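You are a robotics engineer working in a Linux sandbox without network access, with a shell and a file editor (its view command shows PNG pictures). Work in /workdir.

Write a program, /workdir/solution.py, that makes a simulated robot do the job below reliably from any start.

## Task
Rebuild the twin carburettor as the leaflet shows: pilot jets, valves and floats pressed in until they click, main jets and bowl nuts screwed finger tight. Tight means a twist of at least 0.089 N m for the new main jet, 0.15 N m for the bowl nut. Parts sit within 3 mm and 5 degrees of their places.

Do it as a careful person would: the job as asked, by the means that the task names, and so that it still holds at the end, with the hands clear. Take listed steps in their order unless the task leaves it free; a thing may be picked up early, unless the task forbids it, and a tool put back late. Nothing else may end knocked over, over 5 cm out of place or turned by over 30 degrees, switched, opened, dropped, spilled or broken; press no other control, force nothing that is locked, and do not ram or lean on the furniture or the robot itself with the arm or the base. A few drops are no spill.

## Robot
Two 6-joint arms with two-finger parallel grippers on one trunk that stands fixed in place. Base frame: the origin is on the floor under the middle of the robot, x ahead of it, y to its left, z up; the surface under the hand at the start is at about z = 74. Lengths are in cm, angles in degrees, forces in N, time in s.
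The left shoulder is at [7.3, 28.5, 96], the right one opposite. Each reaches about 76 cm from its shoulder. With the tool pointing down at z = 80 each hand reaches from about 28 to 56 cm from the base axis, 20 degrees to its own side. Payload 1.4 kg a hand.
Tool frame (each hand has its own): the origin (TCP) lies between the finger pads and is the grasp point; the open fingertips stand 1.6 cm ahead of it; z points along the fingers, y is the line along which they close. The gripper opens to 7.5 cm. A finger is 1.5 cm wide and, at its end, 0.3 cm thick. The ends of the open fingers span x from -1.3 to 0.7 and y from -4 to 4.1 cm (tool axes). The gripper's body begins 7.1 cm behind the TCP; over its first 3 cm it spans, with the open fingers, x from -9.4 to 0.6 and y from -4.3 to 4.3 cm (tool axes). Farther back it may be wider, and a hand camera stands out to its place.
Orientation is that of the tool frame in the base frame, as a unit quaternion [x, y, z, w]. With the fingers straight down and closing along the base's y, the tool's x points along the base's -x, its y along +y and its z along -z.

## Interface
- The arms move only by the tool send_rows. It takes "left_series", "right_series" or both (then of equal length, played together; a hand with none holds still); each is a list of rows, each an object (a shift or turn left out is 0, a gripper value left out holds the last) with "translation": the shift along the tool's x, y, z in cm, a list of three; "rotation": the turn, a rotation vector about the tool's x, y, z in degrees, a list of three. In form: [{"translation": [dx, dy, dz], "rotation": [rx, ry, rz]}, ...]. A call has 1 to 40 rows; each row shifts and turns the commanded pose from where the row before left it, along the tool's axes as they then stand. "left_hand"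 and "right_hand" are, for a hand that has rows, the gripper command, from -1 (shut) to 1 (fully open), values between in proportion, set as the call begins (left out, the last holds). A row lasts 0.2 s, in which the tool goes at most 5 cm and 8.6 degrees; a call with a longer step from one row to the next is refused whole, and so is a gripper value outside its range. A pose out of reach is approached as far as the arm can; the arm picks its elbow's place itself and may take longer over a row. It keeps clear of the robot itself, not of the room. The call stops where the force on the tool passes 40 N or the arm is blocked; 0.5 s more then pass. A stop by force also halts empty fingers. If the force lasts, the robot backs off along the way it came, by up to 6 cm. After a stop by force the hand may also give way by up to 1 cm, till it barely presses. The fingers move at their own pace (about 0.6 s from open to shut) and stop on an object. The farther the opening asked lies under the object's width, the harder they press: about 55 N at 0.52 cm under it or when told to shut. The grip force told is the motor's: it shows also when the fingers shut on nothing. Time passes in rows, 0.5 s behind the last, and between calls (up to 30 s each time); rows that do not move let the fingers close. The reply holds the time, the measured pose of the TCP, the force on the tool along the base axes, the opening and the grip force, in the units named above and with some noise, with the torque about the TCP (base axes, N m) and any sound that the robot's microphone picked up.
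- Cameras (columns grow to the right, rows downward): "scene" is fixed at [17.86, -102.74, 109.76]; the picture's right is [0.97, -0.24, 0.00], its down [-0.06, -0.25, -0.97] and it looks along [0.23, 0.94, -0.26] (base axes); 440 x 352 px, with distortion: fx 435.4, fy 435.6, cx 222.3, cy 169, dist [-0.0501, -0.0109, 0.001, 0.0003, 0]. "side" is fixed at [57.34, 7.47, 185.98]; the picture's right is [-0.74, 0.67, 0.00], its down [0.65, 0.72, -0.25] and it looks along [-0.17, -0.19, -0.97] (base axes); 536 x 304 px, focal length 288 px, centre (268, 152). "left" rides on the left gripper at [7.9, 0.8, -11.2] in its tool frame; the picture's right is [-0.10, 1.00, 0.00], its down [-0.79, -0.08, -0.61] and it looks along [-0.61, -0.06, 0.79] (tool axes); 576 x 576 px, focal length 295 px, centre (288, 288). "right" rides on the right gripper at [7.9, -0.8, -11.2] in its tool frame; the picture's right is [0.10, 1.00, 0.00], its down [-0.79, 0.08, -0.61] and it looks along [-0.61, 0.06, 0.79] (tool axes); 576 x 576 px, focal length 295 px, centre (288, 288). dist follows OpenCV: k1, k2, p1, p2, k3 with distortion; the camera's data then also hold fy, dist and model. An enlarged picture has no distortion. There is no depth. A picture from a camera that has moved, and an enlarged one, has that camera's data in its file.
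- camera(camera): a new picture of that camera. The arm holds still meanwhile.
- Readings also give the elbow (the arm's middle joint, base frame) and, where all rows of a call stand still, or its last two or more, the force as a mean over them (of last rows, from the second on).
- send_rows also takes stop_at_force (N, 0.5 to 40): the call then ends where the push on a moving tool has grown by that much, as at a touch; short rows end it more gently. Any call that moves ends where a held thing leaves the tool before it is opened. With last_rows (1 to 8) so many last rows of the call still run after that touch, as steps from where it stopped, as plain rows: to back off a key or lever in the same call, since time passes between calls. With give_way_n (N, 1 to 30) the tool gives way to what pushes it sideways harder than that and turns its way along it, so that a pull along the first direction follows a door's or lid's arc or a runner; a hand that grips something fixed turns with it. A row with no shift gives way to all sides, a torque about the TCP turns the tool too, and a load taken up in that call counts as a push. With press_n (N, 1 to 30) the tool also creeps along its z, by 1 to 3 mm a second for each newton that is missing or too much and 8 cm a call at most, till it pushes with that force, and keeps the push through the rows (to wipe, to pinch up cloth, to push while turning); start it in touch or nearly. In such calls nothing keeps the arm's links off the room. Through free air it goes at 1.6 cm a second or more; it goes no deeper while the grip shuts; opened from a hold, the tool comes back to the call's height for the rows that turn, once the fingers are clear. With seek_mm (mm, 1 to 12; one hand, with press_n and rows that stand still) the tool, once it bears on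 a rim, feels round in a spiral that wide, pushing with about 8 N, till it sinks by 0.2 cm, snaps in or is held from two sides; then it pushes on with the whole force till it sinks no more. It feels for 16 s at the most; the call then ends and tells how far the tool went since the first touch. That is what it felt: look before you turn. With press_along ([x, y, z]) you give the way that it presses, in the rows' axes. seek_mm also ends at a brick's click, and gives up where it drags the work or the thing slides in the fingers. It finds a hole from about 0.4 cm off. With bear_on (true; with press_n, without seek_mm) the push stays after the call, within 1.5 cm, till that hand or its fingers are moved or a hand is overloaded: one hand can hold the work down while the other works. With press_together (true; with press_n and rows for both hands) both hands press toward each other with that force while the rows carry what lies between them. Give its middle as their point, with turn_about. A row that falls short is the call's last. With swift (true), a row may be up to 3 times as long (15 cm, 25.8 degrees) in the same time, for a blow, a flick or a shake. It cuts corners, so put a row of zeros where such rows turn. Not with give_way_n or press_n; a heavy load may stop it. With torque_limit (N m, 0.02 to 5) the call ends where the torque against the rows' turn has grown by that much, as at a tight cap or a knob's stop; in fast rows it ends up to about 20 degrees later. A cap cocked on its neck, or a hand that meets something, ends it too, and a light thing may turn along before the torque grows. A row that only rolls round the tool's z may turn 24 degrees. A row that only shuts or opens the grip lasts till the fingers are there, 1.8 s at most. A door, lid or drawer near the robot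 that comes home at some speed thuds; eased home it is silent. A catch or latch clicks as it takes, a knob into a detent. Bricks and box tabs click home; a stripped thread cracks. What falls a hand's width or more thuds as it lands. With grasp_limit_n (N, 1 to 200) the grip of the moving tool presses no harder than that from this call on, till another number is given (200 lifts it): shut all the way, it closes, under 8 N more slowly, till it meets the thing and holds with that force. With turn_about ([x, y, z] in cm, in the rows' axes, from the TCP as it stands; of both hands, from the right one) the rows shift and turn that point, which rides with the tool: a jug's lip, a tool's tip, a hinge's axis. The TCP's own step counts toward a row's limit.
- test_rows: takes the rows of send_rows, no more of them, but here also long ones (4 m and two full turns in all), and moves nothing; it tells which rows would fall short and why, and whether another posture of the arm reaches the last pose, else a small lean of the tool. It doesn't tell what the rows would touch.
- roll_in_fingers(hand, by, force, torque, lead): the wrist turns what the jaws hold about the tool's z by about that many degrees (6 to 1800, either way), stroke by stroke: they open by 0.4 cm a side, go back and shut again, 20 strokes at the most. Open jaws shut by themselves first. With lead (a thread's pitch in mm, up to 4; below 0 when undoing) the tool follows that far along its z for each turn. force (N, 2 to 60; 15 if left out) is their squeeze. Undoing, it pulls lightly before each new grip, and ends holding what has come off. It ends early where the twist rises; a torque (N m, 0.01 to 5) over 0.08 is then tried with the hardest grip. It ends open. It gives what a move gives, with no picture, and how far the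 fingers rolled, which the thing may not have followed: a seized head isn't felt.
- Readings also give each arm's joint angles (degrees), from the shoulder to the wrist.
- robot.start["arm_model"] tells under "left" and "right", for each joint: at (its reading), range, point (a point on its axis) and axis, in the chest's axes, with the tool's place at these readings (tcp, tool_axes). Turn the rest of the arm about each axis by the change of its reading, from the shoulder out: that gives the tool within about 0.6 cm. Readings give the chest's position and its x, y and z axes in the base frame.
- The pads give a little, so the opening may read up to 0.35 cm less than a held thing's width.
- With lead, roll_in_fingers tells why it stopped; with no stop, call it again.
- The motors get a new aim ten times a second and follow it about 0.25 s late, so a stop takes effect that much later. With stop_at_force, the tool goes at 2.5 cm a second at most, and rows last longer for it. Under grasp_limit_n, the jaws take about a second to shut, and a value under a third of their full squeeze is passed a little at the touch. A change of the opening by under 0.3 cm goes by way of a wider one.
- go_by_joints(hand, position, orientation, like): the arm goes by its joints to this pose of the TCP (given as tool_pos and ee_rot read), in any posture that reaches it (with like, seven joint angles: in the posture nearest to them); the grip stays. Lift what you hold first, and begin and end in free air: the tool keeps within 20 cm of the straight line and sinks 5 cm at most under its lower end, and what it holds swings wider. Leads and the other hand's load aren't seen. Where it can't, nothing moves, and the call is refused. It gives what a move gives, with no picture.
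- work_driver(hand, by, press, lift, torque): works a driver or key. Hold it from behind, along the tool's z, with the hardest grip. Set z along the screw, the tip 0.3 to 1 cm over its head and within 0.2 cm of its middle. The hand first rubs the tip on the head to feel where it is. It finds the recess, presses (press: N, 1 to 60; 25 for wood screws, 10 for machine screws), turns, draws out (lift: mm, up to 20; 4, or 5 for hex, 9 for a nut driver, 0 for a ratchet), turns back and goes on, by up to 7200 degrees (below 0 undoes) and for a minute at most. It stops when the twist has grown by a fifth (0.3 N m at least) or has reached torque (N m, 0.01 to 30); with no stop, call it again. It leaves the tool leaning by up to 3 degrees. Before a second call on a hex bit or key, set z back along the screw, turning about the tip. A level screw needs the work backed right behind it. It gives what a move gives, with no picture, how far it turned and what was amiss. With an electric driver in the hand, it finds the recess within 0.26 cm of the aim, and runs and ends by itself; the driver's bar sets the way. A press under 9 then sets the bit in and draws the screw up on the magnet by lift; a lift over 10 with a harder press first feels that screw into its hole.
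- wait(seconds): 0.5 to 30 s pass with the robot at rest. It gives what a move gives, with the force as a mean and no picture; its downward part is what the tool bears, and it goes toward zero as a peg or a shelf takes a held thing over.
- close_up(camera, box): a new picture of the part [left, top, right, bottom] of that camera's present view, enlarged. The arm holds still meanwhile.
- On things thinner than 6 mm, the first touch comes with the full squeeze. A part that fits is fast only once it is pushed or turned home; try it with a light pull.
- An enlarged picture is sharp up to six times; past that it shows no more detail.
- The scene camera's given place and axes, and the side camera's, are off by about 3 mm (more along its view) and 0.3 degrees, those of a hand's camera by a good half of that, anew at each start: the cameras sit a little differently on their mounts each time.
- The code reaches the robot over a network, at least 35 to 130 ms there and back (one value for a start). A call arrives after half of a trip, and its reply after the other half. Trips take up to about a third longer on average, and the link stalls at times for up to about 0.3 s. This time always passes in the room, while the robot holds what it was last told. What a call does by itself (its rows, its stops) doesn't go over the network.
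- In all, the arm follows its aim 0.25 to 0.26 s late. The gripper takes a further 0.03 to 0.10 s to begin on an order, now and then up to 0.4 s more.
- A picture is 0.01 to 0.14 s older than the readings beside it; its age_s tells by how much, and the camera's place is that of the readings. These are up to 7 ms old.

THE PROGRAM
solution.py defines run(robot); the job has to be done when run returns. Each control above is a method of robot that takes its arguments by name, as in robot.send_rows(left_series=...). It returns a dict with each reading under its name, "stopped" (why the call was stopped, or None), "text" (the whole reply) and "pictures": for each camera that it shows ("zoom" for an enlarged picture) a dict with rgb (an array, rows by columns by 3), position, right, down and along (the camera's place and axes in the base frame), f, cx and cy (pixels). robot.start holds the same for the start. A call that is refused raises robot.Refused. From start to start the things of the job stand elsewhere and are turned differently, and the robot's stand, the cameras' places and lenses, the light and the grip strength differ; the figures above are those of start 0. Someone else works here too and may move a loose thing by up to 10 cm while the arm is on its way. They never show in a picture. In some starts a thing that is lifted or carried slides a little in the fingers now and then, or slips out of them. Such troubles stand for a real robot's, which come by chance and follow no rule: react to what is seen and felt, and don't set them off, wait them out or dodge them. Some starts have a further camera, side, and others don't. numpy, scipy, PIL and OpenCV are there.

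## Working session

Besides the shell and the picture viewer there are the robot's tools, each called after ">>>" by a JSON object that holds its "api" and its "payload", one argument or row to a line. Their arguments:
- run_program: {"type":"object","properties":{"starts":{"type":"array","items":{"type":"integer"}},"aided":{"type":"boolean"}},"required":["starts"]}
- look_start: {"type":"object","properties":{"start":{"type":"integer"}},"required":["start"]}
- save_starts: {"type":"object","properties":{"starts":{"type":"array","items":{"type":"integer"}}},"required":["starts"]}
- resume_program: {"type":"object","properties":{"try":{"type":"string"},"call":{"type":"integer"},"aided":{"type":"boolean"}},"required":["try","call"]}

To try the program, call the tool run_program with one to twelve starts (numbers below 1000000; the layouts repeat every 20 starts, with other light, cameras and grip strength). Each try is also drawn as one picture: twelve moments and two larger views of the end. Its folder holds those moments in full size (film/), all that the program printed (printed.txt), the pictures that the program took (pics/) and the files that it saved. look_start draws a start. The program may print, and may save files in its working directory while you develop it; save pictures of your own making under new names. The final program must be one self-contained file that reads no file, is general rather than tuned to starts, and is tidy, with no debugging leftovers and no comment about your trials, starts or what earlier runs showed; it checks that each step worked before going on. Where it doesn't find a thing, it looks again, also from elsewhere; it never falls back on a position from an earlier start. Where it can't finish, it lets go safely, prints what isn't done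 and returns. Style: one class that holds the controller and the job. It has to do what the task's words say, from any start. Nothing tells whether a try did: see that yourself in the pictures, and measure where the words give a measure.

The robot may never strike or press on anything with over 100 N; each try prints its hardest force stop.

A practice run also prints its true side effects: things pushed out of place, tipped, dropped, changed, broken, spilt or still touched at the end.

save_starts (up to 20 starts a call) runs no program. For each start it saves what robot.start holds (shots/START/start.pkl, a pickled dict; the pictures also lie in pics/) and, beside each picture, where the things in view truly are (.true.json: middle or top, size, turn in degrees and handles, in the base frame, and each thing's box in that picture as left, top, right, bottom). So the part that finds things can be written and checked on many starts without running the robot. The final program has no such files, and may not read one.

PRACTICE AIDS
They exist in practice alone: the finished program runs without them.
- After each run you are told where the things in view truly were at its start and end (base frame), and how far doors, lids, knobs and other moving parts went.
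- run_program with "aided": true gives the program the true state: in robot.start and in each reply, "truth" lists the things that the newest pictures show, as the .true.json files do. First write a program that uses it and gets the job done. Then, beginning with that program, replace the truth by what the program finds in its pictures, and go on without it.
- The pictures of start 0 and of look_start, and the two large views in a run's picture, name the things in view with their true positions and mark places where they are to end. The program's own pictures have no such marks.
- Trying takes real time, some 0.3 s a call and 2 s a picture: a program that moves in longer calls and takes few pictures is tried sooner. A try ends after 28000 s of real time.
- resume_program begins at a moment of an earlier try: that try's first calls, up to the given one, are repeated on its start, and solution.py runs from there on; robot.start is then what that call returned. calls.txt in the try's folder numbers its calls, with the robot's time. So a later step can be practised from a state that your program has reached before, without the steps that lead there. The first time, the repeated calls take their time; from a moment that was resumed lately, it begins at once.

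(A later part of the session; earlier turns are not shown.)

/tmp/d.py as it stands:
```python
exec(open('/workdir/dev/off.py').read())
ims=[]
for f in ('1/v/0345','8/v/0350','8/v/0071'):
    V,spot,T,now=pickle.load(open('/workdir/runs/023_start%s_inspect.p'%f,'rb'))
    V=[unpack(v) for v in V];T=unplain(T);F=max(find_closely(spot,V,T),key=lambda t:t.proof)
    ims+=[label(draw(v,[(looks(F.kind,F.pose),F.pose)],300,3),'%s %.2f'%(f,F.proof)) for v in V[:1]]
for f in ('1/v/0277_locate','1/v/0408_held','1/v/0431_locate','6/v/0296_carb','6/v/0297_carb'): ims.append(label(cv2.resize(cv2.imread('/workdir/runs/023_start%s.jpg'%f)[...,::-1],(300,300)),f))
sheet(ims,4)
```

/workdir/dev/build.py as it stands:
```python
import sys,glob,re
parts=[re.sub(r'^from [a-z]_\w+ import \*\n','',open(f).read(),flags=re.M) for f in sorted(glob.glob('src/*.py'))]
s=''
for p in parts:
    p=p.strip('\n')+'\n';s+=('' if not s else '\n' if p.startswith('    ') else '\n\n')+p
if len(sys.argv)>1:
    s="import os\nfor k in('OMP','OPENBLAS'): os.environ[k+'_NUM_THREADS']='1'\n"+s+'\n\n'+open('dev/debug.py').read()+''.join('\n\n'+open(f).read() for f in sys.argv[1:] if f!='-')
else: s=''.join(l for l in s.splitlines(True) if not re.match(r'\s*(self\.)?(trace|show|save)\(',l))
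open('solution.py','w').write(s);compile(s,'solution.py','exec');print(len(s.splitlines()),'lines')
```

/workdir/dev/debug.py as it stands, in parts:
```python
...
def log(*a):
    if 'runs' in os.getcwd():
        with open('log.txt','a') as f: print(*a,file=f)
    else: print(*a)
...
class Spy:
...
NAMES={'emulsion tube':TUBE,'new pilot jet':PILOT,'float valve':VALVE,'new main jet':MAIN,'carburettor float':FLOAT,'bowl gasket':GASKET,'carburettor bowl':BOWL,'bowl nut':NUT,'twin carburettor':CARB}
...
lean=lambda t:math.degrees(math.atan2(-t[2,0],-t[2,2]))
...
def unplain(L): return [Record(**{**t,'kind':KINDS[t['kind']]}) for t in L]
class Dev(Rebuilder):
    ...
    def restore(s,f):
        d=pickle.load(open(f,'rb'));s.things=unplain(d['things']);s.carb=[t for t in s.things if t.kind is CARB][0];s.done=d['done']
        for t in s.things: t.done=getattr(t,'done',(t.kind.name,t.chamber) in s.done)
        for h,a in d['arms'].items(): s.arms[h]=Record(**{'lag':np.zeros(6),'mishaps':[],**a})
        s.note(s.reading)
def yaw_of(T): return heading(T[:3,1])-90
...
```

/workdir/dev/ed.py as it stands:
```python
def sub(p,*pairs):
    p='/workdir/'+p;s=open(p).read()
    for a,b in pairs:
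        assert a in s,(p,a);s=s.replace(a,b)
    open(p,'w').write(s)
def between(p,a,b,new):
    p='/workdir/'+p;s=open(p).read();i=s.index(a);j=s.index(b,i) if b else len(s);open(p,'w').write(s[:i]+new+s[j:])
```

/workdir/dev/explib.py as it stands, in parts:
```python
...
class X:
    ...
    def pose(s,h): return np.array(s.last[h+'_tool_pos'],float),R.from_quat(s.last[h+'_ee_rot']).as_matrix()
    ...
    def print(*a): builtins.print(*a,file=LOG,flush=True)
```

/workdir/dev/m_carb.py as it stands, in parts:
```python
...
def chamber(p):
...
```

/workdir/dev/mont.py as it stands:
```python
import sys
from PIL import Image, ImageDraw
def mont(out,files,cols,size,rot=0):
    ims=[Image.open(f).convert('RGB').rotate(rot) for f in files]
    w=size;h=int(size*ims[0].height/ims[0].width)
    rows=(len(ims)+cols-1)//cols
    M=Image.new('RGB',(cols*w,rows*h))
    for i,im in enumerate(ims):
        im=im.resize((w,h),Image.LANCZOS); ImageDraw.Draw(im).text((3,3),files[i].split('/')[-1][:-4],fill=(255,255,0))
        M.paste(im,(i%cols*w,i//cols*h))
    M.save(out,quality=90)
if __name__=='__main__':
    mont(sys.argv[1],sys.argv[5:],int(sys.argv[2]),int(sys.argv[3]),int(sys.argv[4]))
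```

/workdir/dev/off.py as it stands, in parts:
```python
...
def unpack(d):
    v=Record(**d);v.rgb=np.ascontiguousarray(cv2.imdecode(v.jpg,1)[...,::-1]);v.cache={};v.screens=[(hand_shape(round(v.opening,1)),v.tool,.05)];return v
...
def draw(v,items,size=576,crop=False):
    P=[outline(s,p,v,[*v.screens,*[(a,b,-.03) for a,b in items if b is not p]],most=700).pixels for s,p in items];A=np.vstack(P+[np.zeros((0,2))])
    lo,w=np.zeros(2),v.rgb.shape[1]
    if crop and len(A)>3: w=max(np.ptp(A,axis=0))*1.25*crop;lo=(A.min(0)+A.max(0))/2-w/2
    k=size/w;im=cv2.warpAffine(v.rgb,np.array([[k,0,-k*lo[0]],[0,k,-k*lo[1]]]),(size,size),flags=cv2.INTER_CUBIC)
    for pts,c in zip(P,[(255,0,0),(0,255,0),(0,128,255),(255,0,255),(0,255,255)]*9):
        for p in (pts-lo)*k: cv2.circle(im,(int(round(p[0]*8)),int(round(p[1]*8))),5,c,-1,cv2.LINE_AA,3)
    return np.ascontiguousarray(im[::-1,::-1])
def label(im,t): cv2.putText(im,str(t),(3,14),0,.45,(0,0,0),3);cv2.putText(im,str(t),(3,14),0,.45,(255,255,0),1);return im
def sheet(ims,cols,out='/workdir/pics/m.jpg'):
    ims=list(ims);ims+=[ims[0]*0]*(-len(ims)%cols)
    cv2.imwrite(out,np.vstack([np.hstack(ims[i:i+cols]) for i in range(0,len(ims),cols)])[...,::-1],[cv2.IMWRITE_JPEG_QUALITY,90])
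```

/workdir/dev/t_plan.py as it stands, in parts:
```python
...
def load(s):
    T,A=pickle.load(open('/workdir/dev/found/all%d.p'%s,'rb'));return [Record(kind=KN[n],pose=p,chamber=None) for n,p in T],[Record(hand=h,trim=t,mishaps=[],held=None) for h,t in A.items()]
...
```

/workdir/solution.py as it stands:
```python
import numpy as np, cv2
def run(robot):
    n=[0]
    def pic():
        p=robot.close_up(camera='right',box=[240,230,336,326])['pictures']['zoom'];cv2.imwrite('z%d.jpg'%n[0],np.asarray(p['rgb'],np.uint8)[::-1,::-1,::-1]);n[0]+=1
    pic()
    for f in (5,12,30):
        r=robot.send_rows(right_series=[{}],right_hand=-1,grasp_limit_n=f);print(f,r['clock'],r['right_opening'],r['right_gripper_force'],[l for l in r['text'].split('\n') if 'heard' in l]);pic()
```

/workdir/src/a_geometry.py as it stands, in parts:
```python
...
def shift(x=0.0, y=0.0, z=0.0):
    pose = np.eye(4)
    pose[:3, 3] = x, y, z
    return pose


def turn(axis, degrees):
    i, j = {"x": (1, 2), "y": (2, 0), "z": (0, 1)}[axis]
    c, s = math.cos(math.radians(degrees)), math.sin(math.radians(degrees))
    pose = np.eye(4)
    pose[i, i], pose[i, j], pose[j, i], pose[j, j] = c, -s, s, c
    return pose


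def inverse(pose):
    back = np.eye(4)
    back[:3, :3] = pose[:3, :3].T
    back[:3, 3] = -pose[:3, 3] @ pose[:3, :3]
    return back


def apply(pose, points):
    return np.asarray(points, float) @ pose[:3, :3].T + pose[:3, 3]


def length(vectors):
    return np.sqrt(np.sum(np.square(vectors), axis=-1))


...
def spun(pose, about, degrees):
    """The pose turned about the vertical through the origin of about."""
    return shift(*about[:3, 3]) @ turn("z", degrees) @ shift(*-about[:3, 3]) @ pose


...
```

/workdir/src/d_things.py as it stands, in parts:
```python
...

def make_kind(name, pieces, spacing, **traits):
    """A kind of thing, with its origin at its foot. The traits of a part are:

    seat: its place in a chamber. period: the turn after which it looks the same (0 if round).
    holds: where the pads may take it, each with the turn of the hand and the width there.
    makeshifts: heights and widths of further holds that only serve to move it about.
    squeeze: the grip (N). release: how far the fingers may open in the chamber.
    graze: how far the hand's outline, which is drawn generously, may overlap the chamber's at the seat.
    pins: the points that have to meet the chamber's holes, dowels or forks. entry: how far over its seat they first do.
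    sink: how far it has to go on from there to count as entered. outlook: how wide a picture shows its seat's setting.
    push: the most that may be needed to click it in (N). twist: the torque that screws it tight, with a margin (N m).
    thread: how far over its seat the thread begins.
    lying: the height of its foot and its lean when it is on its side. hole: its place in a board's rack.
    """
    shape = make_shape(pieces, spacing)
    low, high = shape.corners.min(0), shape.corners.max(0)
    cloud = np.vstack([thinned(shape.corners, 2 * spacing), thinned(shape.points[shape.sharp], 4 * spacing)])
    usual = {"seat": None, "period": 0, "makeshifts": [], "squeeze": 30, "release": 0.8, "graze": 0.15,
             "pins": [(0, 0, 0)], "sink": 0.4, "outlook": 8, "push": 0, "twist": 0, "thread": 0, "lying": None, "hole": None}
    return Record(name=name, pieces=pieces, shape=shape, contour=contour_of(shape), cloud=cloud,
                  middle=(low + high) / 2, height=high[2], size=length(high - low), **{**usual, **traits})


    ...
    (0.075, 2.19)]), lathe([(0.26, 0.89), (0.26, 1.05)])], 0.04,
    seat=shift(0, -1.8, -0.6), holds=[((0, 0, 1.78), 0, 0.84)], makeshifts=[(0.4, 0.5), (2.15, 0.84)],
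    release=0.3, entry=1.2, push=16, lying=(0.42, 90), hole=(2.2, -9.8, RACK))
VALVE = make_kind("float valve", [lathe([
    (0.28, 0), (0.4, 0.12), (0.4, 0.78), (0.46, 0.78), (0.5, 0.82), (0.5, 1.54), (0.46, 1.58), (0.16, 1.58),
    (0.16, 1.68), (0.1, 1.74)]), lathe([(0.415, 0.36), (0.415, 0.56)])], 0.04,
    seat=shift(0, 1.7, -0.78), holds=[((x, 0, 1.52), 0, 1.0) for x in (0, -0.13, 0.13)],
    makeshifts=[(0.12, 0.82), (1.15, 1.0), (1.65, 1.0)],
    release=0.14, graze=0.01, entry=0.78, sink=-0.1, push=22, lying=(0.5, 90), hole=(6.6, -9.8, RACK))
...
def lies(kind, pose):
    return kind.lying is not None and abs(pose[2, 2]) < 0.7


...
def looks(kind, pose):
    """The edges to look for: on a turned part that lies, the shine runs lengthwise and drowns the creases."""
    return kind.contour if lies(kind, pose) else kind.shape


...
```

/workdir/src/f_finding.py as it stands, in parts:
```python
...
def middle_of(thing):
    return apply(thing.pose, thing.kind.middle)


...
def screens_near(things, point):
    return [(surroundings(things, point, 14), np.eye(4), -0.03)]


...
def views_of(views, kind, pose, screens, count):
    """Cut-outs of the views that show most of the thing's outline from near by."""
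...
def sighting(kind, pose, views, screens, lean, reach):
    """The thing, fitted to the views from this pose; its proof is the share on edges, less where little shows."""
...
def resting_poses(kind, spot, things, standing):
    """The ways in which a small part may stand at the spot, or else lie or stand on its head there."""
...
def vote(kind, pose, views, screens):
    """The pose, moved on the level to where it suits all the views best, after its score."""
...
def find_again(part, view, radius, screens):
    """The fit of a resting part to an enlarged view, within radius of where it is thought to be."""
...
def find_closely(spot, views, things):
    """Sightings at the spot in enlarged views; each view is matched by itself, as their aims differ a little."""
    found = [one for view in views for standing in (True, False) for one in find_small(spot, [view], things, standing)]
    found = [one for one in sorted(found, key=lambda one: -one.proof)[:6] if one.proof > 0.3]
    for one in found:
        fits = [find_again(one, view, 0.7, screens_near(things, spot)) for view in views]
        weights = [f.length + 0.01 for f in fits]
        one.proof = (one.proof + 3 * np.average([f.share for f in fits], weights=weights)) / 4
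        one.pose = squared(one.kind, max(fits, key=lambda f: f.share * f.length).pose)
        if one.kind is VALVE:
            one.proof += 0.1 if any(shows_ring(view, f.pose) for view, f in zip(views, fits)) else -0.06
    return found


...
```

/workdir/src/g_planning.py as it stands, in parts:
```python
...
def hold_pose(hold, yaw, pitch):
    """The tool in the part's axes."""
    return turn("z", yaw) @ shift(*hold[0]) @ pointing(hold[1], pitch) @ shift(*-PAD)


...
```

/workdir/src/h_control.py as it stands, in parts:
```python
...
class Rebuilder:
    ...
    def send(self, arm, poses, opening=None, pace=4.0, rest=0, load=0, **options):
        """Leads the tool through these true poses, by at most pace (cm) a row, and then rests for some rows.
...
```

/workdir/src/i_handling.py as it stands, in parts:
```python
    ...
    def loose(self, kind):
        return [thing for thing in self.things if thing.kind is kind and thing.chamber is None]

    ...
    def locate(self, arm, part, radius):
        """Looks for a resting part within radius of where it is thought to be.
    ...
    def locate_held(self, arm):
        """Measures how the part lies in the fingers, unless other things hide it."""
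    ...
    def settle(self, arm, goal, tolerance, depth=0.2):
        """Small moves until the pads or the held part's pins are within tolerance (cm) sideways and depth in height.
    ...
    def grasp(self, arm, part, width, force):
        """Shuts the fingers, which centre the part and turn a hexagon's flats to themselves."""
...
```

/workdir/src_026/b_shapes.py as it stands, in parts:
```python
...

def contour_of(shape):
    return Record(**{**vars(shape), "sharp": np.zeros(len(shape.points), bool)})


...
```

View /workdir/pics/m.jpg

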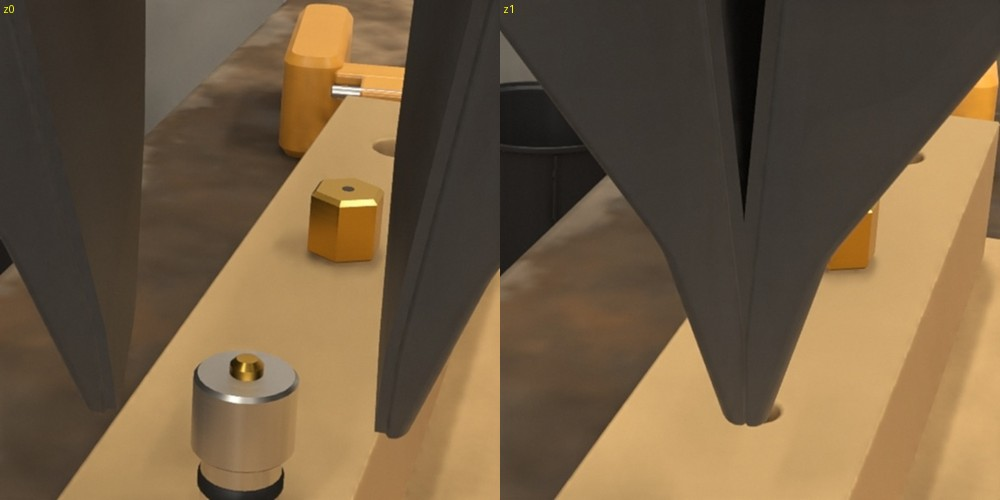

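```bash
cd /workdir; cat > dev/x_eject.py <<'E'
import traceback
MAXFAILS=6
def run(robot):
    s=Dev(Spy(robot,309));s.done=[];s.restore('/workdir/runs/027_start26/state_0272_pilotjet1.p');s.step=('float valve',0)
    arm=s.arms['right'];part=min(s.loose(VALVE),key=lambda t:-t.pose[1,3]);part.pose=shift(38.15,9.43,77.3)
    try:
        s.locate(arm,part,.6);log('now',apply(inverse(part.pose)@arm.tool,PAD),apply(inverse(part.pose)@arm.tool,TIP),lean(arm.tool))
        yaw=yaw_of(arm.tool)
        for z in (1.2,1.3,1.38,1.44,1.5,1.55,1.6,1.65,1.7):
            s.locate(arm,part,.6);part.pose=shift(*part.pose[:3,3])@turn('z',yaw)
            s.settle(arm,part.pose@hold_pose(((0,0,z),0,1),0,30),.04,.04)
            s.locate(arm,part,.6);part.pose=shift(*part.pose[:3,3])@turn('z',yaw)
            s.grasp(arm,part,1.0,30);s.locate_held(arm);log('   after',apply(inverse(part.grip),PAD),s.reading['right_contact_force'],[t['centre'] for t in s.robot.now if 'valve' in t['name']])
            s.send(arm,[],2.0,rest=2);arm.held=None
    except Exception: log('CRASH',traceback.format_exc()[-200:])
E
python dev/build.py dev/x_eject.py
```

```text
2104 lines
```

>>> {"api": "resume_program", "payload": {
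  "try": "027_start26",
  "call": 309,
  "aided": true
}}

```text
start 26: the program ran to its end; ended at 635 s after 5 calls; force stops 0; side effects: none; picture: runs/029_start26/film.png
truly, at the start (base frame, cm): twin carburettor middle [55.6, -11.5, 80.2], turned -92.0 degrees; emulsion tube middle [39.5, 2.1, 74.5], turned 155.0 degrees; bowl gasket middle [52.8, 9.0, 75.9], turned -90.0 degrees; carburettor bowl middle [52.6, 30.8, 75.7], turned -131.0 degrees; emulsion tube middle [41.8, -20.9, 75.6], turned -61.0 degrees; bowl gasket middle [52.8, -41.0, 75.9], turned -90.0 degrees; carburettor bowl middle [40.2, -49.4, 76.2], turned -169.0 degrees; new main jet middle [37.2, 16.2, 77.5], turned -90.0 degrees; new pilot jet middle [32.8, -0.2, 75.1], turned 56.0 degrees; float valve middle [48.2, 15.5, 75.7], turned 95.0 degrees; carburettor float middle [35.4, 30.3, 75.2], turned -171.0 degrees; bowl nut middle [41.4, -0.3, 75.9], turned -127.0 degrees; new main jet middle [37.2, -33.8, 77.5], turned -90.0 degrees; new pilot jet middle [31.8, -35.6, 75.1], turned 71.0 degrees; float valve middle [46.7, -49.5, 74.9], turned 135.0 degrees; carburettor float middle [39.6, -12.7, 75.2], turned -164.0 degrees
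truly, at the end (base frame, cm): twin carburettor middle [55.6, -11.5, 80.2], turned -92.0 degrees; bowl gasket middle [52.8, 9.0, 75.9], turned -90.0 degrees; carburettor bowl middle [52.6, 30.8, 75.7], turned -131.0 degrees; bowl gasket middle [52.8, -41.0, 75.9], turned -90.0 degrees; carburettor bowl middle [40.2, -49.4, 76.2], turned -169.0 degrees; new main jet middle [37.2, 16.2, 77.5], turned -90.0 degrees; float valve middle [33.0, 8.3, 74.5], turned 111.0 degrees; carburettor float middle [35.4, 30.3, 75.2], turned -171.0 degrees; bowl nut middle [37.5, -7.0, 75.1], turned 155.0 degrees; new main jet middle [37.2, -33.8, 77.5], turned -90.0 degrees; float valve middle [46.7, -49.5, 74.9], turned 135.0 degrees; carburettor float middle [39.6, -12.7, 75.2], turned -164.0 degrees; bowl nut middle [33.9, -28.3, 75.9], turned -43.0 degrees; carburettor parts board middle [47.0, 14.0, 75.7], turned -90.0 degrees; fallen leaf middle [35.5, 44.2, 74.2], turned -125.0 degrees; fallen leaf middle [42.0, 53.0, 74.2], turned 153.0 degrees
```

```bash
cd /workdir; cat runs/029_start26/log.txt | sed 's/  */ /g;s/\b0\././g' | grep -v settled | cut -c1-130
```

```text
311 t626 locate [-.04 .02 .04] [.3 . . ] share .67 len 19.0
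now [.06 .03 1.56] [[-.06 .68 1.58]
 [ .1 -.18 1.07]] 30.497505646440224
312 t626 locate [-. .01 -. ] [ . . -.] share .67 len 19.0
CRASH ~~~~~~~^^^^^^^^^^^^^^^^^^^^^^^^^^^^^^^^^^^^^^^^^^^^^^^^^^^^^
 File "solution.py", line 1636, in settle
 raise RuntimeError("something holds the hand up")
RuntimeError: something holds the hand up
```

```bash
cd /workdir; sed -i "s/    arm=s.arms\['right'\];/    arm=s.arms['right'];arm.command=None;/" dev/x_eject.py; python dev/build.py dev/x_eject.py
```

```text
2104 lines
```

>>> {"api": "resume_program", "payload": {
  "try": "027_start26",
  "call": 309,
  "aided": true
}}

```text
start 26: the program ran to its end; ended at 684 s after 84 calls; force stops 0; side effects: none; picture: runs/030_start26/film.png
truly, at the start (base frame, cm): twin carburettor middle [55.6, -11.5, 80.2], turned -92.0 degrees; emulsion tube middle [39.5, 2.1, 74.5], turned 155.0 degrees; bowl gasket middle [52.8, 9.0, 75.9], turned -90.0 degrees; carburettor bowl middle [52.6, 30.8, 75.7], turned -131.0 degrees; emulsion tube middle [41.8, -20.9, 75.6], turned -61.0 degrees; bowl gasket middle [52.8, -41.0, 75.9], turned -90.0 degrees; carburettor bowl middle [40.2, -49.4, 76.2], turned -169.0 degrees; new main jet middle [37.2, 16.2, 77.5], turned -90.0 degrees; new pilot jet middle [32.8, -0.2, 75.1], turned 56.0 degrees; float valve middle [48.2, 15.5, 75.7], turned 95.0 degrees; carburettor float middle [35.4, 30.3, 75.2], turned -171.0 degrees; bowl nut middle [41.4, -0.3, 75.9], turned -127.0 degrees; new main jet middle [37.2, -33.8, 77.5], turned -90.0 degrees; new pilot jet middle [31.8, -35.6, 75.1], turned 71.0 degrees; float valve middle [46.7, -49.5, 74.9], turned 135.0 degrees; carburettor float middle [39.6, -12.7, 75.2],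 turned -164.0 degrees
truly, at the end (base frame, cm): twin carburettor middle [55.6, -11.5, 80.2], turned -92.0 degrees; bowl gasket middle [52.8, 9.0, 75.9], turned -90.0 degrees; carburettor bowl middle [52.6, 30.8, 75.7], turned -131.0 degrees; bowl gasket middle [52.8, -41.0, 75.9], turned -90.0 degrees; carburettor bowl middle [40.2, -49.4, 76.2], turned -169.0 degrees; new main jet middle [37.2, 16.2, 77.5], turned -90.0 degrees; float valve middle [37.5, 9.8, 78.3], turned 86.0 degrees; carburettor float middle [35.4, 30.3, 75.2], turned -171.0 degrees; bowl nut middle [37.5, -7.0, 75.1], turned 155.0 degrees; new main jet middle [37.2, -33.8, 77.5], turned -90.0 degrees; float valve middle [46.7, -49.5, 74.9], turned 135.0 degrees; carburettor float middle [39.6, -12.7, 75.2], turned -164.0 degrees; bowl nut middle [33.9, -28.3, 75.9], turned -43.0 degrees; carburettor parts board middle [47.0, 14.0, 75.7], turned -90.0 degrees; fallen leaf middle [35.5, 44.2, 74.2], turned -125.0 degrees; fallen leaf middle [42.0, 53.0, 74.2], turned 153.0 degrees
```

```bash
cd /workdir; cat runs/030_start26/log.txt | sed 's/  */ /g;s/\b0\././g' | grep -v settled | cut -c1-130
```

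```text
311 t626 locate [-.04 .02 .04] [.3 . . ] share .67 len 19.0
now [.07 .02 1.56] [[-.06 .68 1.58]
 [ .1 -.18 1.07]] 30.497505646440224
312 t626 locate [-. . -.] [ . . -.] share .67 len 19.0
317 t630 locate [ .03 -.01 .04] [-. -.3 . ] share .65 len 18.8
318 t632 shut .86 26.7 [.08 . 1.2 ]
319 t632 held [-.02 .05 -.04] [-. -.5 . ] share .60 len 14.4
 after [ .03 -.01 1.24] [.2, .6, 1.0] [[37.5, 9.6, 78.3], [46.7, -49.5, 74.9]]
321 t633 locate [-.09 .03 -.05] [-. -.3 . ] share .63 len 18.8
325 t636 locate [ .01 -.02 .01] [ . -.3 . ] share .63 len 18.8
326 t637 shut .83 40.1 [.04 . 1.33]
327 t637 held [ . -. -.06] [-.6 -.4 -. ] share .60 len 14.5
 after [ .04 -. 1.39] [2.3, 2.1, .1] [[37.6, 9.7, 78.3], [46.7, -49.5, 74.9]]
329 t638 locate [ .15 .02 -.01] [-. -.3 -. ] share .65 len 18.9
334 t642 locate [.02 .03 .03] [-. -.3 -. ] share .64 len 18.8
335 t644 shut .85 39.3 [-.09 -. 1.36]
336 t644 held [ .01 -.03 -.17] [-.2 -.3 -. ] share .59 len 14.7
 after [-.06 -.01 1.53] [1.1, .4, -.7] [[37.7, 9.7, 78.3], [46.7, -49.5, 74.9]]
338 t645 locate [ .02 .05 -.01] [-. -.3 . ] share .64 len 18.9
348 t653 locate [-.04 .01 -.01] [ . -.3 -. ] share .64 len 18.9
349 t654 shut .86 30.3 [-.07 -. 1.35]
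350 t654 held [-. -.05 -.07] [1.1 .6 . ] share .61 len 15.0
 after [-.03 -. 1.42] [1.4, .4, .9] [[37.7, 9.7, 78.3], [46.7, -49.5, 74.9]]
352 t656 locate [ . .02 -.02] [ . -.4 . ] share .64 len 19.0
359 t661 locate [ .05 -.07 -.01] [ .1 -.3 . ] share .67 len 18.4
360 t662 shut .86 30.5 [ .09 -. 1.54]
361 t662 held [-.03 .17 .05] [-.2 .4 -. ] share .62 len 15.1
 after [-.09 -.01 1.49] [-.3, 1.0, .5] [[37.6, 9.8, 78.3], [46.7, -49.5, 74.9]]
363 t664 locate [-.09 .07 . ] [-. -.3 -. ] share .66 len 18.9
364 t664 locate [ . -. .] [ . -.2 . ] share .66 len 18.9
365 t665 shut .86 30.7 [-.01 -. 1.52]
366 t665 held [-.03 .12 .16] [ .7 -.5 -. ] share .59 len 14.6
 after [-.13 -. 1.36] [-.9, -.9, -1.4] [[37.5, 9.8, 78.3], [46.7, -49.5, 74.9]]
368 t666 locate [-.12 -.01 .02] [ . -.3 . ] share .67 len 19.0
374 t671 locate [-.05 .03 -.02] [-. -.2 -. ] share .67 len 18.5
375 t673 shut .86 31.3 [-.04 -. 1.61]
376 t673 held [-.01 .03 -.07] [-.4 -.5 -. ] share .61 len 15.5
 after [-.06 -.01 1.68] [.8, .3, .7] [[37.6, 9.8, 78.3], [46.7, -49.5, 74.9]]
378 t674 locate [.17 .06 .03] [-. -.3 . ] share .67 len 19.0
383 t677 locate [ .04 -.01 .01] [-. -.3 . ] share .67 len 19.0
384 t678 shut .86 31.6 [ .06 -. 1.66]
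385 t678 held [-.03 .03 .05] [ 2.3 -.1 . ] share .63 len 15.5
 after [.03 . 1.62] [.3, .4, .1] [[37.5, 9.8, 78.3], [46.7, -49.5, 74.9]]
387 t680 locate [-.13 -.03 -.02] [-. -.3 -. ] share .66 len 18.7
390 t682 locate [-.03 -.01 .02] [-. -.3 -. ] share .66 len 19.0
391 t683 shut .83 40.6 [-.04 . 1.73]
392 t683 held [ . .07 -.02] [-1.9 -.3 -. ] share .61 len 14.8
 after [-.1 -.01 1.75] [-.5, -1.0, .3] [[37.5, 9.8, 78.3], [46.7, -49.5, 74.9]]
```

```bash
cd /workdir; cat > solution.py <<'E'
import numpy as np, cv2
def run(robot):
    n=[0]
    def pic():
        p=robot.close_up(camera='right',box=[240,210,336,306])['pictures']['zoom'];cv2.imwrite('z%d.jpg'%n[0],np.asarray(p['rgb'],np.uint8)[::-1,::-1,::-1]);n[0]+=1
    for op in (1.6,1.25,.93,.62):
        r=robot.send_rows(right_series=[{}],right_hand=op/3.75-1,grasp_limit_n=30);print(op,r['clock'],r['right_opening'],r['right_gripper_force'],[l for l in r['text'].split('\n') if 'heard' in l]);pic()
E
```

```text
(no output)
```

>>> {"api": "resume_program", "payload": {
  "try": "027_start26",
  "call": 309,
  "aided": true
}}

```text
start 26: the program ran to its end; ended at 630 s after 8 calls; force stops 0; side effects: cb valve0 is still touched; picture: runs/031_start26/film.png
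truly, at the start (base frame, cm): twin carburettor middle [55.6, -11.5, 80.2], turned -92.0 degrees; emulsion tube middle [39.5, 2.1, 74.5], turned 155.0 degrees; bowl gasket middle [52.8, 9.0, 75.9], turned -90.0 degrees; carburettor bowl middle [52.6, 30.8, 75.7], turned -131.0 degrees; emulsion tube middle [41.8, -20.9, 75.6], turned -61.0 degrees; bowl gasket middle [52.8, -41.0, 75.9], turned -90.0 degrees; carburettor bowl middle [40.2, -49.4, 76.2], turned -169.0 degrees; new main jet middle [37.2, 16.2, 77.5], turned -90.0 degrees; new pilot jet middle [32.8, -0.2, 75.1], turned 56.0 degrees; float valve middle [48.2, 15.5, 75.7], turned 95.0 degrees; carburettor float middle [35.4, 30.3, 75.2], turned -171.0 degrees; bowl nut middle [41.4, -0.3, 75.9], turned -127.0 degrees; new main jet middle [37.2, -33.8, 77.5], turned -90.0 degrees; new pilot jet middle [31.8, -35.6, 75.1], turned 71.0 degrees; float valve middle [46.7, -49.5, 74.9], turned 135.0 degrees; carburettor float middle [39.6, -12.7, 75.2], turned -164.0 degrees
truly, at the end (base frame, cm): twin carburettor middle [55.6, -11.5, 80.2], turned -92.0 degrees; bowl gasket middle [52.8, 9.0, 75.9], turned -90.0 degrees; carburettor bowl middle [52.6, 30.8, 75.7], turned -131.0 degrees; bowl gasket middle [52.8, -41.0, 75.9], turned -90.0 degrees; carburettor bowl middle [40.2, -49.4, 76.2], turned -169.0 degrees; new main jet middle [37.2, 16.2, 77.5], turned -90.0 degrees; float valve middle [37.7, 9.6, 78.3], turned 66.0 degrees; carburettor float middle [35.4, 30.3, 75.2], turned -171.0 degrees; bowl nut middle [37.5, -7.0, 75.1], turned 155.0 degrees; new main jet middle [37.2, -33.8, 77.5], turned -90.0 degrees; float valve middle [46.7, -49.5, 74.9], turned 135.0 degrees; carburettor float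 middle [39.6, -12.7, 75.2], turned -164.0 degrees; bowl nut middle [33.9, -28.3, 75.9], turned -43.0 degrees; carburettor parts board middle [47.0, 14.0, 75.7], turned -90.0 degrees; fallen leaf middle [35.5, 44.2, 74.2], turned -125.0 degrees; fallen leaf middle [42.0, 53.0, 74.2], turned 153.0 degrees
1.6 626.4 1.6 0.0 []
1.25 627.7 1.3 0.0 []
0.93 628.6 0.86 26.4 []
0.62 630.0 0.83 40.0 []
```

```bash
cd /workdir; rm -f pics/m.jpg; python dev/mont.py pics/m.jpg 4 380 0 runs/031_start26/z[0-3].jpg
```

```text
(no output)
```

View /workdir/pics/m.jpg

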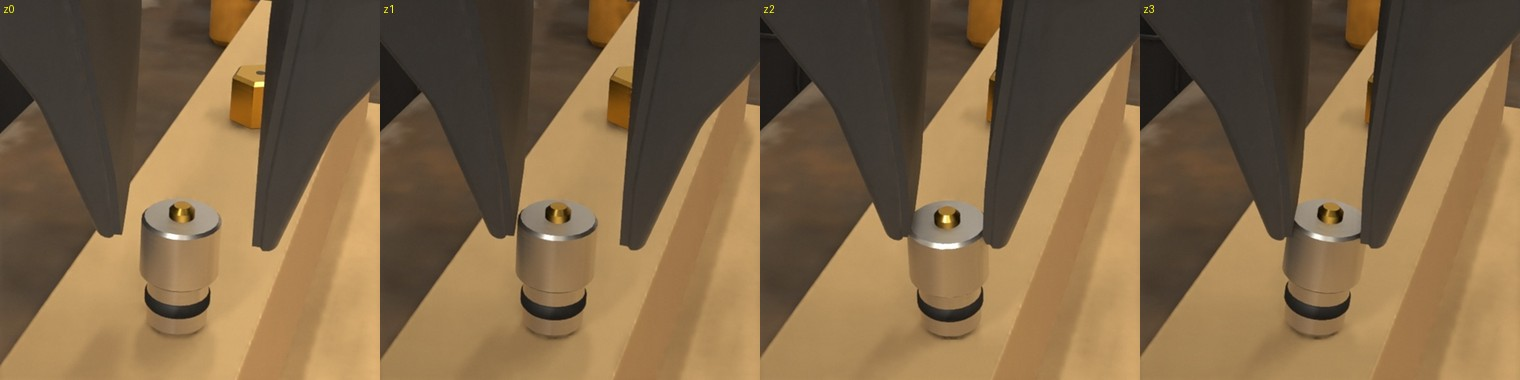

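```bash
cd /workdir; cat > dev/t_close.py <<'E'
exec(open('/workdir/dev/off.py').read())
# inspections at which truth has a small part within 2.5 cm
def cases():
    C=[]
    for f in sorted(glob.glob('/workdir/runs/0[2-9]*/v/*_inspect.p')):
        V,spot,T,now=pickle.load(open(f,'rb'))
        near=[t for t in now if t['name'] in NAMES and NAMES[t['name']].lying and length(np.array(t['centre'])-spot)<2.2 and t['tilt']>30]
        if near and V: C.append((f,NAMES[near[0]['name']].name))
    return C
if __name__=='__main__':
    C=cases();pickle.dump(C,open('/tmp/cl.p','wb'));print(len(C));print([(f.split('runs/')[1][:-10],k[-4:]) for f,k in C])
E
python dev/t_close.py
```

```text
33
[('023_start19/v/0058', 'tube'), ('023_start19/v/0067', 'alve'), ('023_start19/v/0071', ' jet'), ('023_start19/v/0363', 'alve'), ('023_start6/v/0059', 'tube'), ('023_start8/v/0079', 'alve'), ('023_start8/v/0342', 'alve'), ('023_start8/v/0434', 'alve'), ('026_start11/v/0063', 'alve'), ('026_start11/v/0280', 'alve'), ('026_start11/v/0351', 'alve'), ('026_start11/v/0421', 'alve'), ('026_start12/v/0058', ' jet'), ('026_start12/v/0203', ' jet'), ('026_start15/v/0062', 'alve'), ('026_start17/v/0058', 'alve'), ('026_start17/v/0323', 'alve'), ('026_start17/v/0430', 'alve'), ('026_start17/v/0513', 'alve'), ('026_start17/v/0574', 'alve'), ('026_start6/v/0059', 'tube'), ('027_start26/v/0058', 'tube'), ('027_start26/v/0138', 'tube'), ('027_start26/v/0142', ' nut'), ('027_start26/v/0375', ' nut'), ('027_start26/v/0499', ' nut'), ('027_start26/v/0595', ' nut'), ('027_start31/v/0058', 'alve'), ('027_start32/v/0058', ' jet'), ('027_start36/v/0058', 'alve'), ('027_start36/v/0315', 'alve'), ('027_start36/v/0515', 'alve'), ('027_start37/v/0058', 'alve')]
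```

```bash
cd /workdir; cat > dev/t_close2.py <<'E'
exec(open('/workdir/dev/off.py').read())
mode=sys.argv[1]
if mode=='ring':
    for k,(a,b) in ((VALVE,(.35,.57)),(PILOT,(.88,1.06))): k.contour.sharp=k.shape.sharp&(k.shape.points[:,2]>a)&(k.shape.points[:,2]<b)
if mode=='full':
    for k in LEAFLET_ORDER: k.contour=k.shape
ims=[];out=[]
for f,name in pickle.load(open('/tmp/cl.p','rb')):
    V,spot,T,now=pickle.load(open(f,'rb'));V=[unpack(v) for v in V];T=unplain(T)
    F=sorted(find_closely(spot,V,T),key=lambda t:-t.proof)
    if not F: out.append('%s NONE'%name[-4:]);ims.append(label(draw(V[0],[],200),len(ims)));continue
    b=F[0];alt=[t.proof for t in F if t.kind is not b.kind or t.pose[:3,2]@b.pose[:3,2]<.7]
    out.append('%d:%s%s %.2f/%.2f'%(len(ims),name[-4:],'' if b.kind.name==name else '!',b.proof,max(alt+[0])))
    g=max([(find_again(b,v,.7,screens_near(T,spot)),v) for v in V],key=lambda x:x[0].share*x[0].length)
    ims.append(label(draw(g[1],[(b.kind.contour,g[0].pose)],170,1.1),out[-1]))
print(mode,' '.join(out),time.process_time());sheet(ims,9,'/workdir/pics/%s.jpg'%mode)
E
(python dev/t_close2.py ring & python dev/t_close2.py full; wait; python dev/t_close2.py now) 2>&1 | sed 's/0\././g'
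```

```text
full 0:tube .63/.40 1:alve! .32/.00 2: jet .47/.00 3:alve .59/.00 4:tube .62/.00 5:alve .59/.00 6:alve .58/.00 alve NONE 8:alve .65/.20 9:alve .64/.20 10:alve .65/.20 11:alve .64/.00 12: jet .62/.00 13: jet .61/.36 alve NONE 15:alve .74/.00 16:alve .73/.00 17:alve .74/.00 18:alve .62/.00 19:alve .62/.00 20:tube .62/.37 21:tube .54/.00 22:tube .36/.30 23: nut .61/.00 24: nut .62/.00 25: nut .62/.00 26: nut .62/.00 27:alve .57/.20 28: jet .54/.00 alve NONE alve NONE alve NONE 32:alve .74/.00 29.038148108
Traceback (most recent call last):
  File "/workdir/dev/t_close2.py", line 16, in <module>
    print(mode,' '.join(out),time.process_time());sheet(ims,9,'/workdir/pics/%s.jpg'%mode)
                                                  ~~~~~^^^^^^^^^^^^^^^^^^^^^^^^^^^^^^^^^^^
  File "<string>", line 22, in sheet
ValueError: all the input array dimensions except for the concatenation axis must match exactly, but along dimension 0, the array at index 0 has size 170 and the array at index 7 has size 200
ring 0:tube .67/.30 1:alve .70/.34 2: jet .60/.35 3:alve .70/.26 4:tube .69/.33 5:alve .63/.00 6:alve .70/.00 7:alve .67/.00 8:alve .70/.30 9:alve .67/.28 10:alve .71/.27 11:alve .69/.27 12: jet .65/.38 13: jet .65/.39 14:alve .73/.00 15:alve .75/.00 16:alve .74/.00 17:alve .75/.00 18:alve .69/.00 19:alve .70/.00 20:tube .69/.34 21:tube .68/.40 22:tube .66/.00 23: nut .65/.32 24: nut .65/.00 25: nut .65/.32 26: nut .66/.00 27:alve .66/.28 28: jet .61/.36 29:alve .34/.00 30:alve .62/.34 31:alve .63/.34 32:alve .74/.00 43.586574059
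now 0:tube .67/.44 1:alve .69/.40 2: jet .56/.36 3:alve .68/.28 4:tube .69/.33 5:alve .54/.27 6:alve .67/.00 7:alve .65/.28 8:alve .68/.32 9:alve .67/.20 10:alve .68/.35 11:alve .68/.00 12: jet .66/.42 13: jet .66/.43 14:alve .71/.27 15:alve .72/.25 16:alve .72/.26 17:alve .72/.24 18:alve .67/.00 19:alve .68/.00 20:tube .69/.34 21:tube .68/.40 22:tube .66/.00 23: nut .65/.32 24: nut .65/.00 25: nut .65/.32 26: nut .66/.00 27:alve .63/.30 28: jet .60/.41 29:alve .36/.00 30:alve .38/.00 31:alve .42/.00 32:alve .72/.00 41.816087065
```

```bash
cd /workdir; python - <<'E'
exec(open('dev/ed.py').read())
sub('src/b_shapes.py',('''def contour_of(shape):
    return Record(**{**vars(shape), "sharp": np.zeros(len(shape.points), bool)})''','''def contour_of(shape, heights=()):
    """The shape without its creases, except for those at these heights."""
    kept = (abs(shape.points[:, 2:] - np.array(heights)) < 0.005).any(1)
    return Record(**{**vars(shape), "sharp": shape.sharp & kept})'''))
sub('src/d_things.py',('def make_kind(name, pieces, spacing, **traits):','def make_kind(name, pieces, spacing, ring=(), **traits):'),
('contour=contour_of(shape),','contour=contour_of(shape, ring),'),
('''    seat: its place in a chamber.''','''    ring: the heights between which it wears a black sealing ring.
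    seat: its place in a chamber.'''),
('''    seat=shift(0, -1.8, -0.6),''','''    ring=(0.89, 1.05), seat=shift(0, -1.8, -0.6),'''),
('''    seat=shift(0, 1.7, -0.78),''','''    ring=(0.36, 0.56), seat=shift(0, 1.7, -0.78),'''))
E
rm -f pics/m.jpg; cat > /tmp/a.py <<'E'
exec(open('/workdir/dev/off.py').read())
V,spot,T,now=pickle.load(open(glob.glob('runs/027_start36/v/0058_*.p')[0],'rb'));V=[unpack(v) for v in V];T=unplain(T)
print(spot)
ims=[]
scr=screens_near(T,spot)
for v in V:
    sh=views_of([v],VALVE,shift(*spot-VALVE.middle),scr,4)
    votes=sorted([vote(VALVE,p,sh,scr) for p in resting_poses(VALVE,spot,T,False)],key=lambda i:-i[0])
    for sc,p in votes[:5]:
        f=sighting(VALVE,p,sh,scr,10,.25)
        print('%.2f'%sc,apply(p,VALVE.middle),p[:3,2],'%.2f'%f.proof,middle_of(f),f.pose[:3,2])
    ims.append(draw(v,[(VALVE.contour,votes[0][1])],400))
sheet(ims,2)
E
python /tmp/a.py
```

```text
[ 38.1 -39.6  74.6]
0.42 [ 37.71 -39.43  74.87] [ 0.  0. -1.] 0.24 [ 37.83 -39.39  74.82] [-0.03 -0.01 -1.  ]
0.38 [ 37.78 -39.43  74.5 ] [ 0.98 -0.17  0.  ] 0.30 [ 37.69 -39.39  74.69] [ 0.96 -0.28  0.05]
0.37 [ 37.71 -39.5   74.5 ] [ 0.87 -0.5   0.  ] 0.33 [ 37.66 -39.39  74.75] [ 0.93 -0.35  0.09]
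0.36 [ 37.64 -39.57  74.5 ] [ 0.77 -0.64  0.  ] 0.35 [ 37.79 -39.75  73.89] [ 0.86 -0.5  -0.1 ]
0.35 [ 37.71 -39.57  74.5 ] [ 0.94 -0.34  0.  ] 0.32 [ 37.68 -39.42  74.71] [ 0.94 -0.34  0.1 ]
0.39 [ 37.5  -39.36  74.5 ] [ 0.94 -0.34  0.  ] 0.34 [ 37.48 -39.41  74.65] [ 0.88 -0.45 -0.14]
0.37 [ 37.57 -39.36  74.5 ] [ 0.98 -0.17  0.  ] 0.27 [ 37.55 -39.37  74.49] [ 0.97 -0.16  0.16]
0.37 [ 37.78 -39.5   74.5 ] [-0.34 -0.94  0.  ] 0.22 [ 37.85 -39.48  74.45] [-0.36 -0.93  0.1 ]
0.36 [ 37.99 -39.43  74.5 ] [-0.94 -0.34  0.  ] 0.22 [ 37.88 -39.47  74.58] [-0.95 -0.31  0.08]
0.36 [ 37.92 -39.57  74.5 ] [-0.87  0.5   0.  ] 0.52 [ 37.88 -39.6   74.58] [-0.87  0.5   0.02]
```

View /workdir/pics/m.jpg

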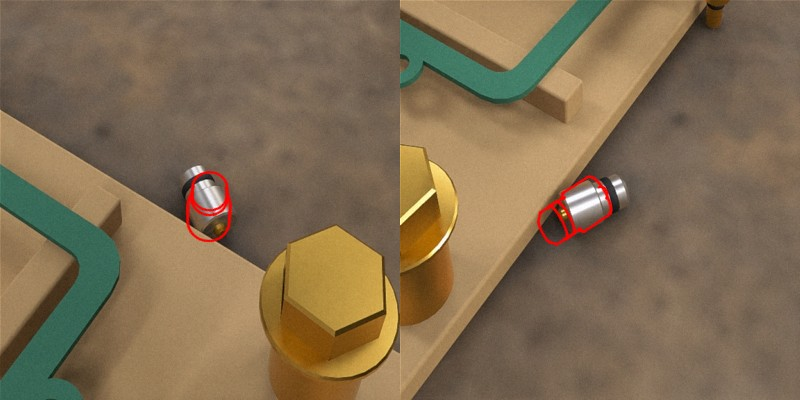

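```bash
cd /workdir; python - <<'E'
exec(open('dev/ed.py').read())
sub('src/f_finding.py',('''[:6] if one.proof > 0.3]
    for one in found:
        fits = [find_again(one, view, 0.7, screens_near(things, spot)) for view in views]
        weights = [f.length + 0.01 for f in fits]
        one.proof = (one.proof + 3 * np.average([f.share for f in fits], weights=weights)) / 4
''','''[:6] if one.proof > 0.25]
    found += [Record(**{**vars(one), "pose": spun(one.pose, shift(*middle_of(one)), 180)})
              for one in found if lies(one.kind, one.pose)]
    for one in found:
        fits = [find_again(one, view, 0.9, screens_near(things, spot)) for view in views]
        one.proof = sum(f.share * f.length for f in fits) / max(sum(f.length for f in fits), 2.5 * one.kind.size)
'''))
E
sed -i 's/draw(V\[0\],\[\],200)/draw(V[0],[],170)/' dev/t_close2.py
cat > dev/t_false.py <<'E'
exec(open('/workdir/dev/off.py').read())
good={f for f,_ in pickle.load(open('/tmp/cl.p','rb'))};R=[]
for f in sorted(glob.glob('/workdir/runs/0[2-9]*/v/*_inspect.p'))[int(sys.argv[1])::int(sys.argv[2])]:
    if f in good: continue
    V,spot,T,now=pickle.load(open(f,'rb'));V=[unpack(v) for v in V];T=unplain(T)
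    F=sorted(find_closely(spot,V,T),key=lambda t:-t.proof) if V else []
    if F: R.append((round(F[0].proof,2),f.split('runs/')[1][:-10],F[0].kind.name[-4:],spot.round(0).tolist()))
print(len(R),*sorted(R)[::-1][:12],sep='\n')
E
(python dev/t_close2.py now & python dev/t_false.py 0 1; wait) 2>&1 | sed 's/0\././g;s/np.float64//'
```

```text
now 0:tube .69/.42 1:alve .73/.34 2: jet .63/.39 3:alve .71/.26 4:tube .71/.41 5:alve .65/.27 6:alve .71/.29 7:alve .71/.29 8:alve .73/.30 9:alve .71/.29 10:alve .73/.30 11:alve .71/.28 12: jet .68/.41 13: jet .67/.42 14:alve .75/.26 15:alve .78/.26 16:alve .76/.29 17:alve .77/.28 18:alve .71/.47 19:alve .71/.39 20:tube .72/.45 21:tube .71/.43 22:tube .69/.38 23: nut .68/.35 24: nut .67/.35 25: nut .68/.33 26: nut .68/.33 27:alve .68/.29 28: jet .62/.40 29:alve .67/.35 30:alve .66/.35 31:alve .68/.37 32:alve .77/.31 8.496346022
274
((.83), '022_start5/v/0352', ' jet', [33.0, 16.0, 78.0])
((.73), '023_start19/v/1206', ' nut', [41.0, -44.0, 76.0])
((.72), '027_start30/v/0058', ' nut', [35.0, -41.0, 77.0])
((.72), '027_start24/v/0058', ' jet', [19.0, 13.0, 75.0])
((.72), '026_start15/v/1074', ' nut', [29.0, -44.0, 75.0])
((.72), '026_start15/v/0706', ' nut', [29.0, -44.0, 75.0])
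((.72), '026_start10/v/1028', ' nut', [37.0, -22.0, 76.0])
((.71), '023_start19/v/0358', ' nut', [47.0, -5.0, 76.0])
((.69), '026_start15/v/1151', ' nut', [3.0, -46.0, 75.0])
((.69), '026_start10/v/0937', ' nut', [35.0, -4.0, 78.0])
((.69), '023_start19/v/0062', ' nut', [46.0, -5.0, 76.0])
((.68), '026_start15/v/0058', ' nut', [3.0, -46.0, 75.0])
```

```bash
cd /workdir; sed -i 's/\[::-1\]\[:12\]/[::-1][4:16]/' dev/t_false.py; (python dev/t_false.py 0 2 & python dev/t_false.py 1 2; wait) 2>&1 | sed 's/np.float64//'
```

```text
136
((0.72), '026_start10/v/1028', ' nut', [37.0, -22.0, 76.0])
((0.71), '023_start19/v/0358', ' nut', [47.0, -50.0, 76.0])
((0.69), '026_start15/v/1151', ' nut', [30.0, -46.0, 75.0])
((0.68), '023_start19/v/0748', ' nut', [47.0, -50.0, 76.0])
((0.67), '022_start5/v/1303', ' jet', [24.0, -36.0, 75.0])
((0.62), '022_start5/v/0918', ' jet', [36.0, -27.0, 75.0])
((0.59), '022_start5/v/0585', ' jet', [36.0, -27.0, 75.0])
((0.55), '022_start5/v/0559', ' jet', [40.0, -25.0, 75.0])
((0.53), '022_start5/v/1094', ' jet', [34.0, -28.0, 75.0])
((0.48), '023_start6/v/0387', 'tube', [62.0, -22.0, 75.0])
((0.48), '022_start5/v/0447', ' jet', [26.0, -32.0, 75.0])
((0.47), '022_start7/v/1407', ' jet', [60.0, -52.0, 75.0])
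138
((0.68), '026_start15/v/0058', ' nut', [30.0, -46.0, 75.0])
((0.63), '022_start5/v/0730', ' jet', [36.0, -28.0, 75.0])
((0.6), '022_start5/v/1108', ' jet', [26.0, -35.0, 75.0])
((0.51), '027_start36/v/0305', 'alve', [47.0, -10.0, 75.0])
((0.51), '026_start10/v/0067', ' nut', [52.0, -7.0, 76.0])
((0.49), '022_start5/v/1273', ' jet', [40.0, -25.0, 75.0])
((0.49), '022_start5/v/1061', ' jet', [62.0, 22.0, 75.0])
((0.49), '022_start5/v/0969', ' jet', [26.0, -35.0, 75.0])
((0.47), '022_start5/v/1281', ' jet', [65.0, -57.0, 75.0])
((0.46), '022_start7/v/1338', ' jet', [70.0, -27.0, 75.0])
((0.46), '022_start7/v/1330', ' jet', [56.0, -56.0, 75.0])
((0.46), '022_start7/v/1064', ' jet', [70.0, -25.0, 75.0])
```

```bash
cd /workdir; rm -f pics/m.jpg; cat > dev/t_show.py <<'E'
exec(open('/workdir/dev/off.py').read())
ims=[]
for a in sys.argv[1:]:
    V,spot,T,now=pickle.load(open(glob.glob('/workdir/runs/%s/v/%04d_inspect.p'%(a.split(':')[0],int(a.split(':')[1])))[0],'rb'));V=[unpack(v) for v in V];T=unplain(T)
    b=max(find_closely(spot,V,T),key=lambda t:t.proof)
    for v in V:
        g=find_again(b,v,.9,screens_near(T,spot));ims.append(label(draw(v,[(looks(b.kind,b.pose),g.pose)],190,1.6),'%s %.2f %.1f %s'%(b.kind.name[:4],g.share,g.length,'%.1f'%length((g.pose-b.pose)[:3,3]))))
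sheet(ims,8)
E
python dev/t_show.py 022_start5:{1303,918,585,559,730,1108} 027_start36:305 026_start10:67
```

```text
(no output)
```

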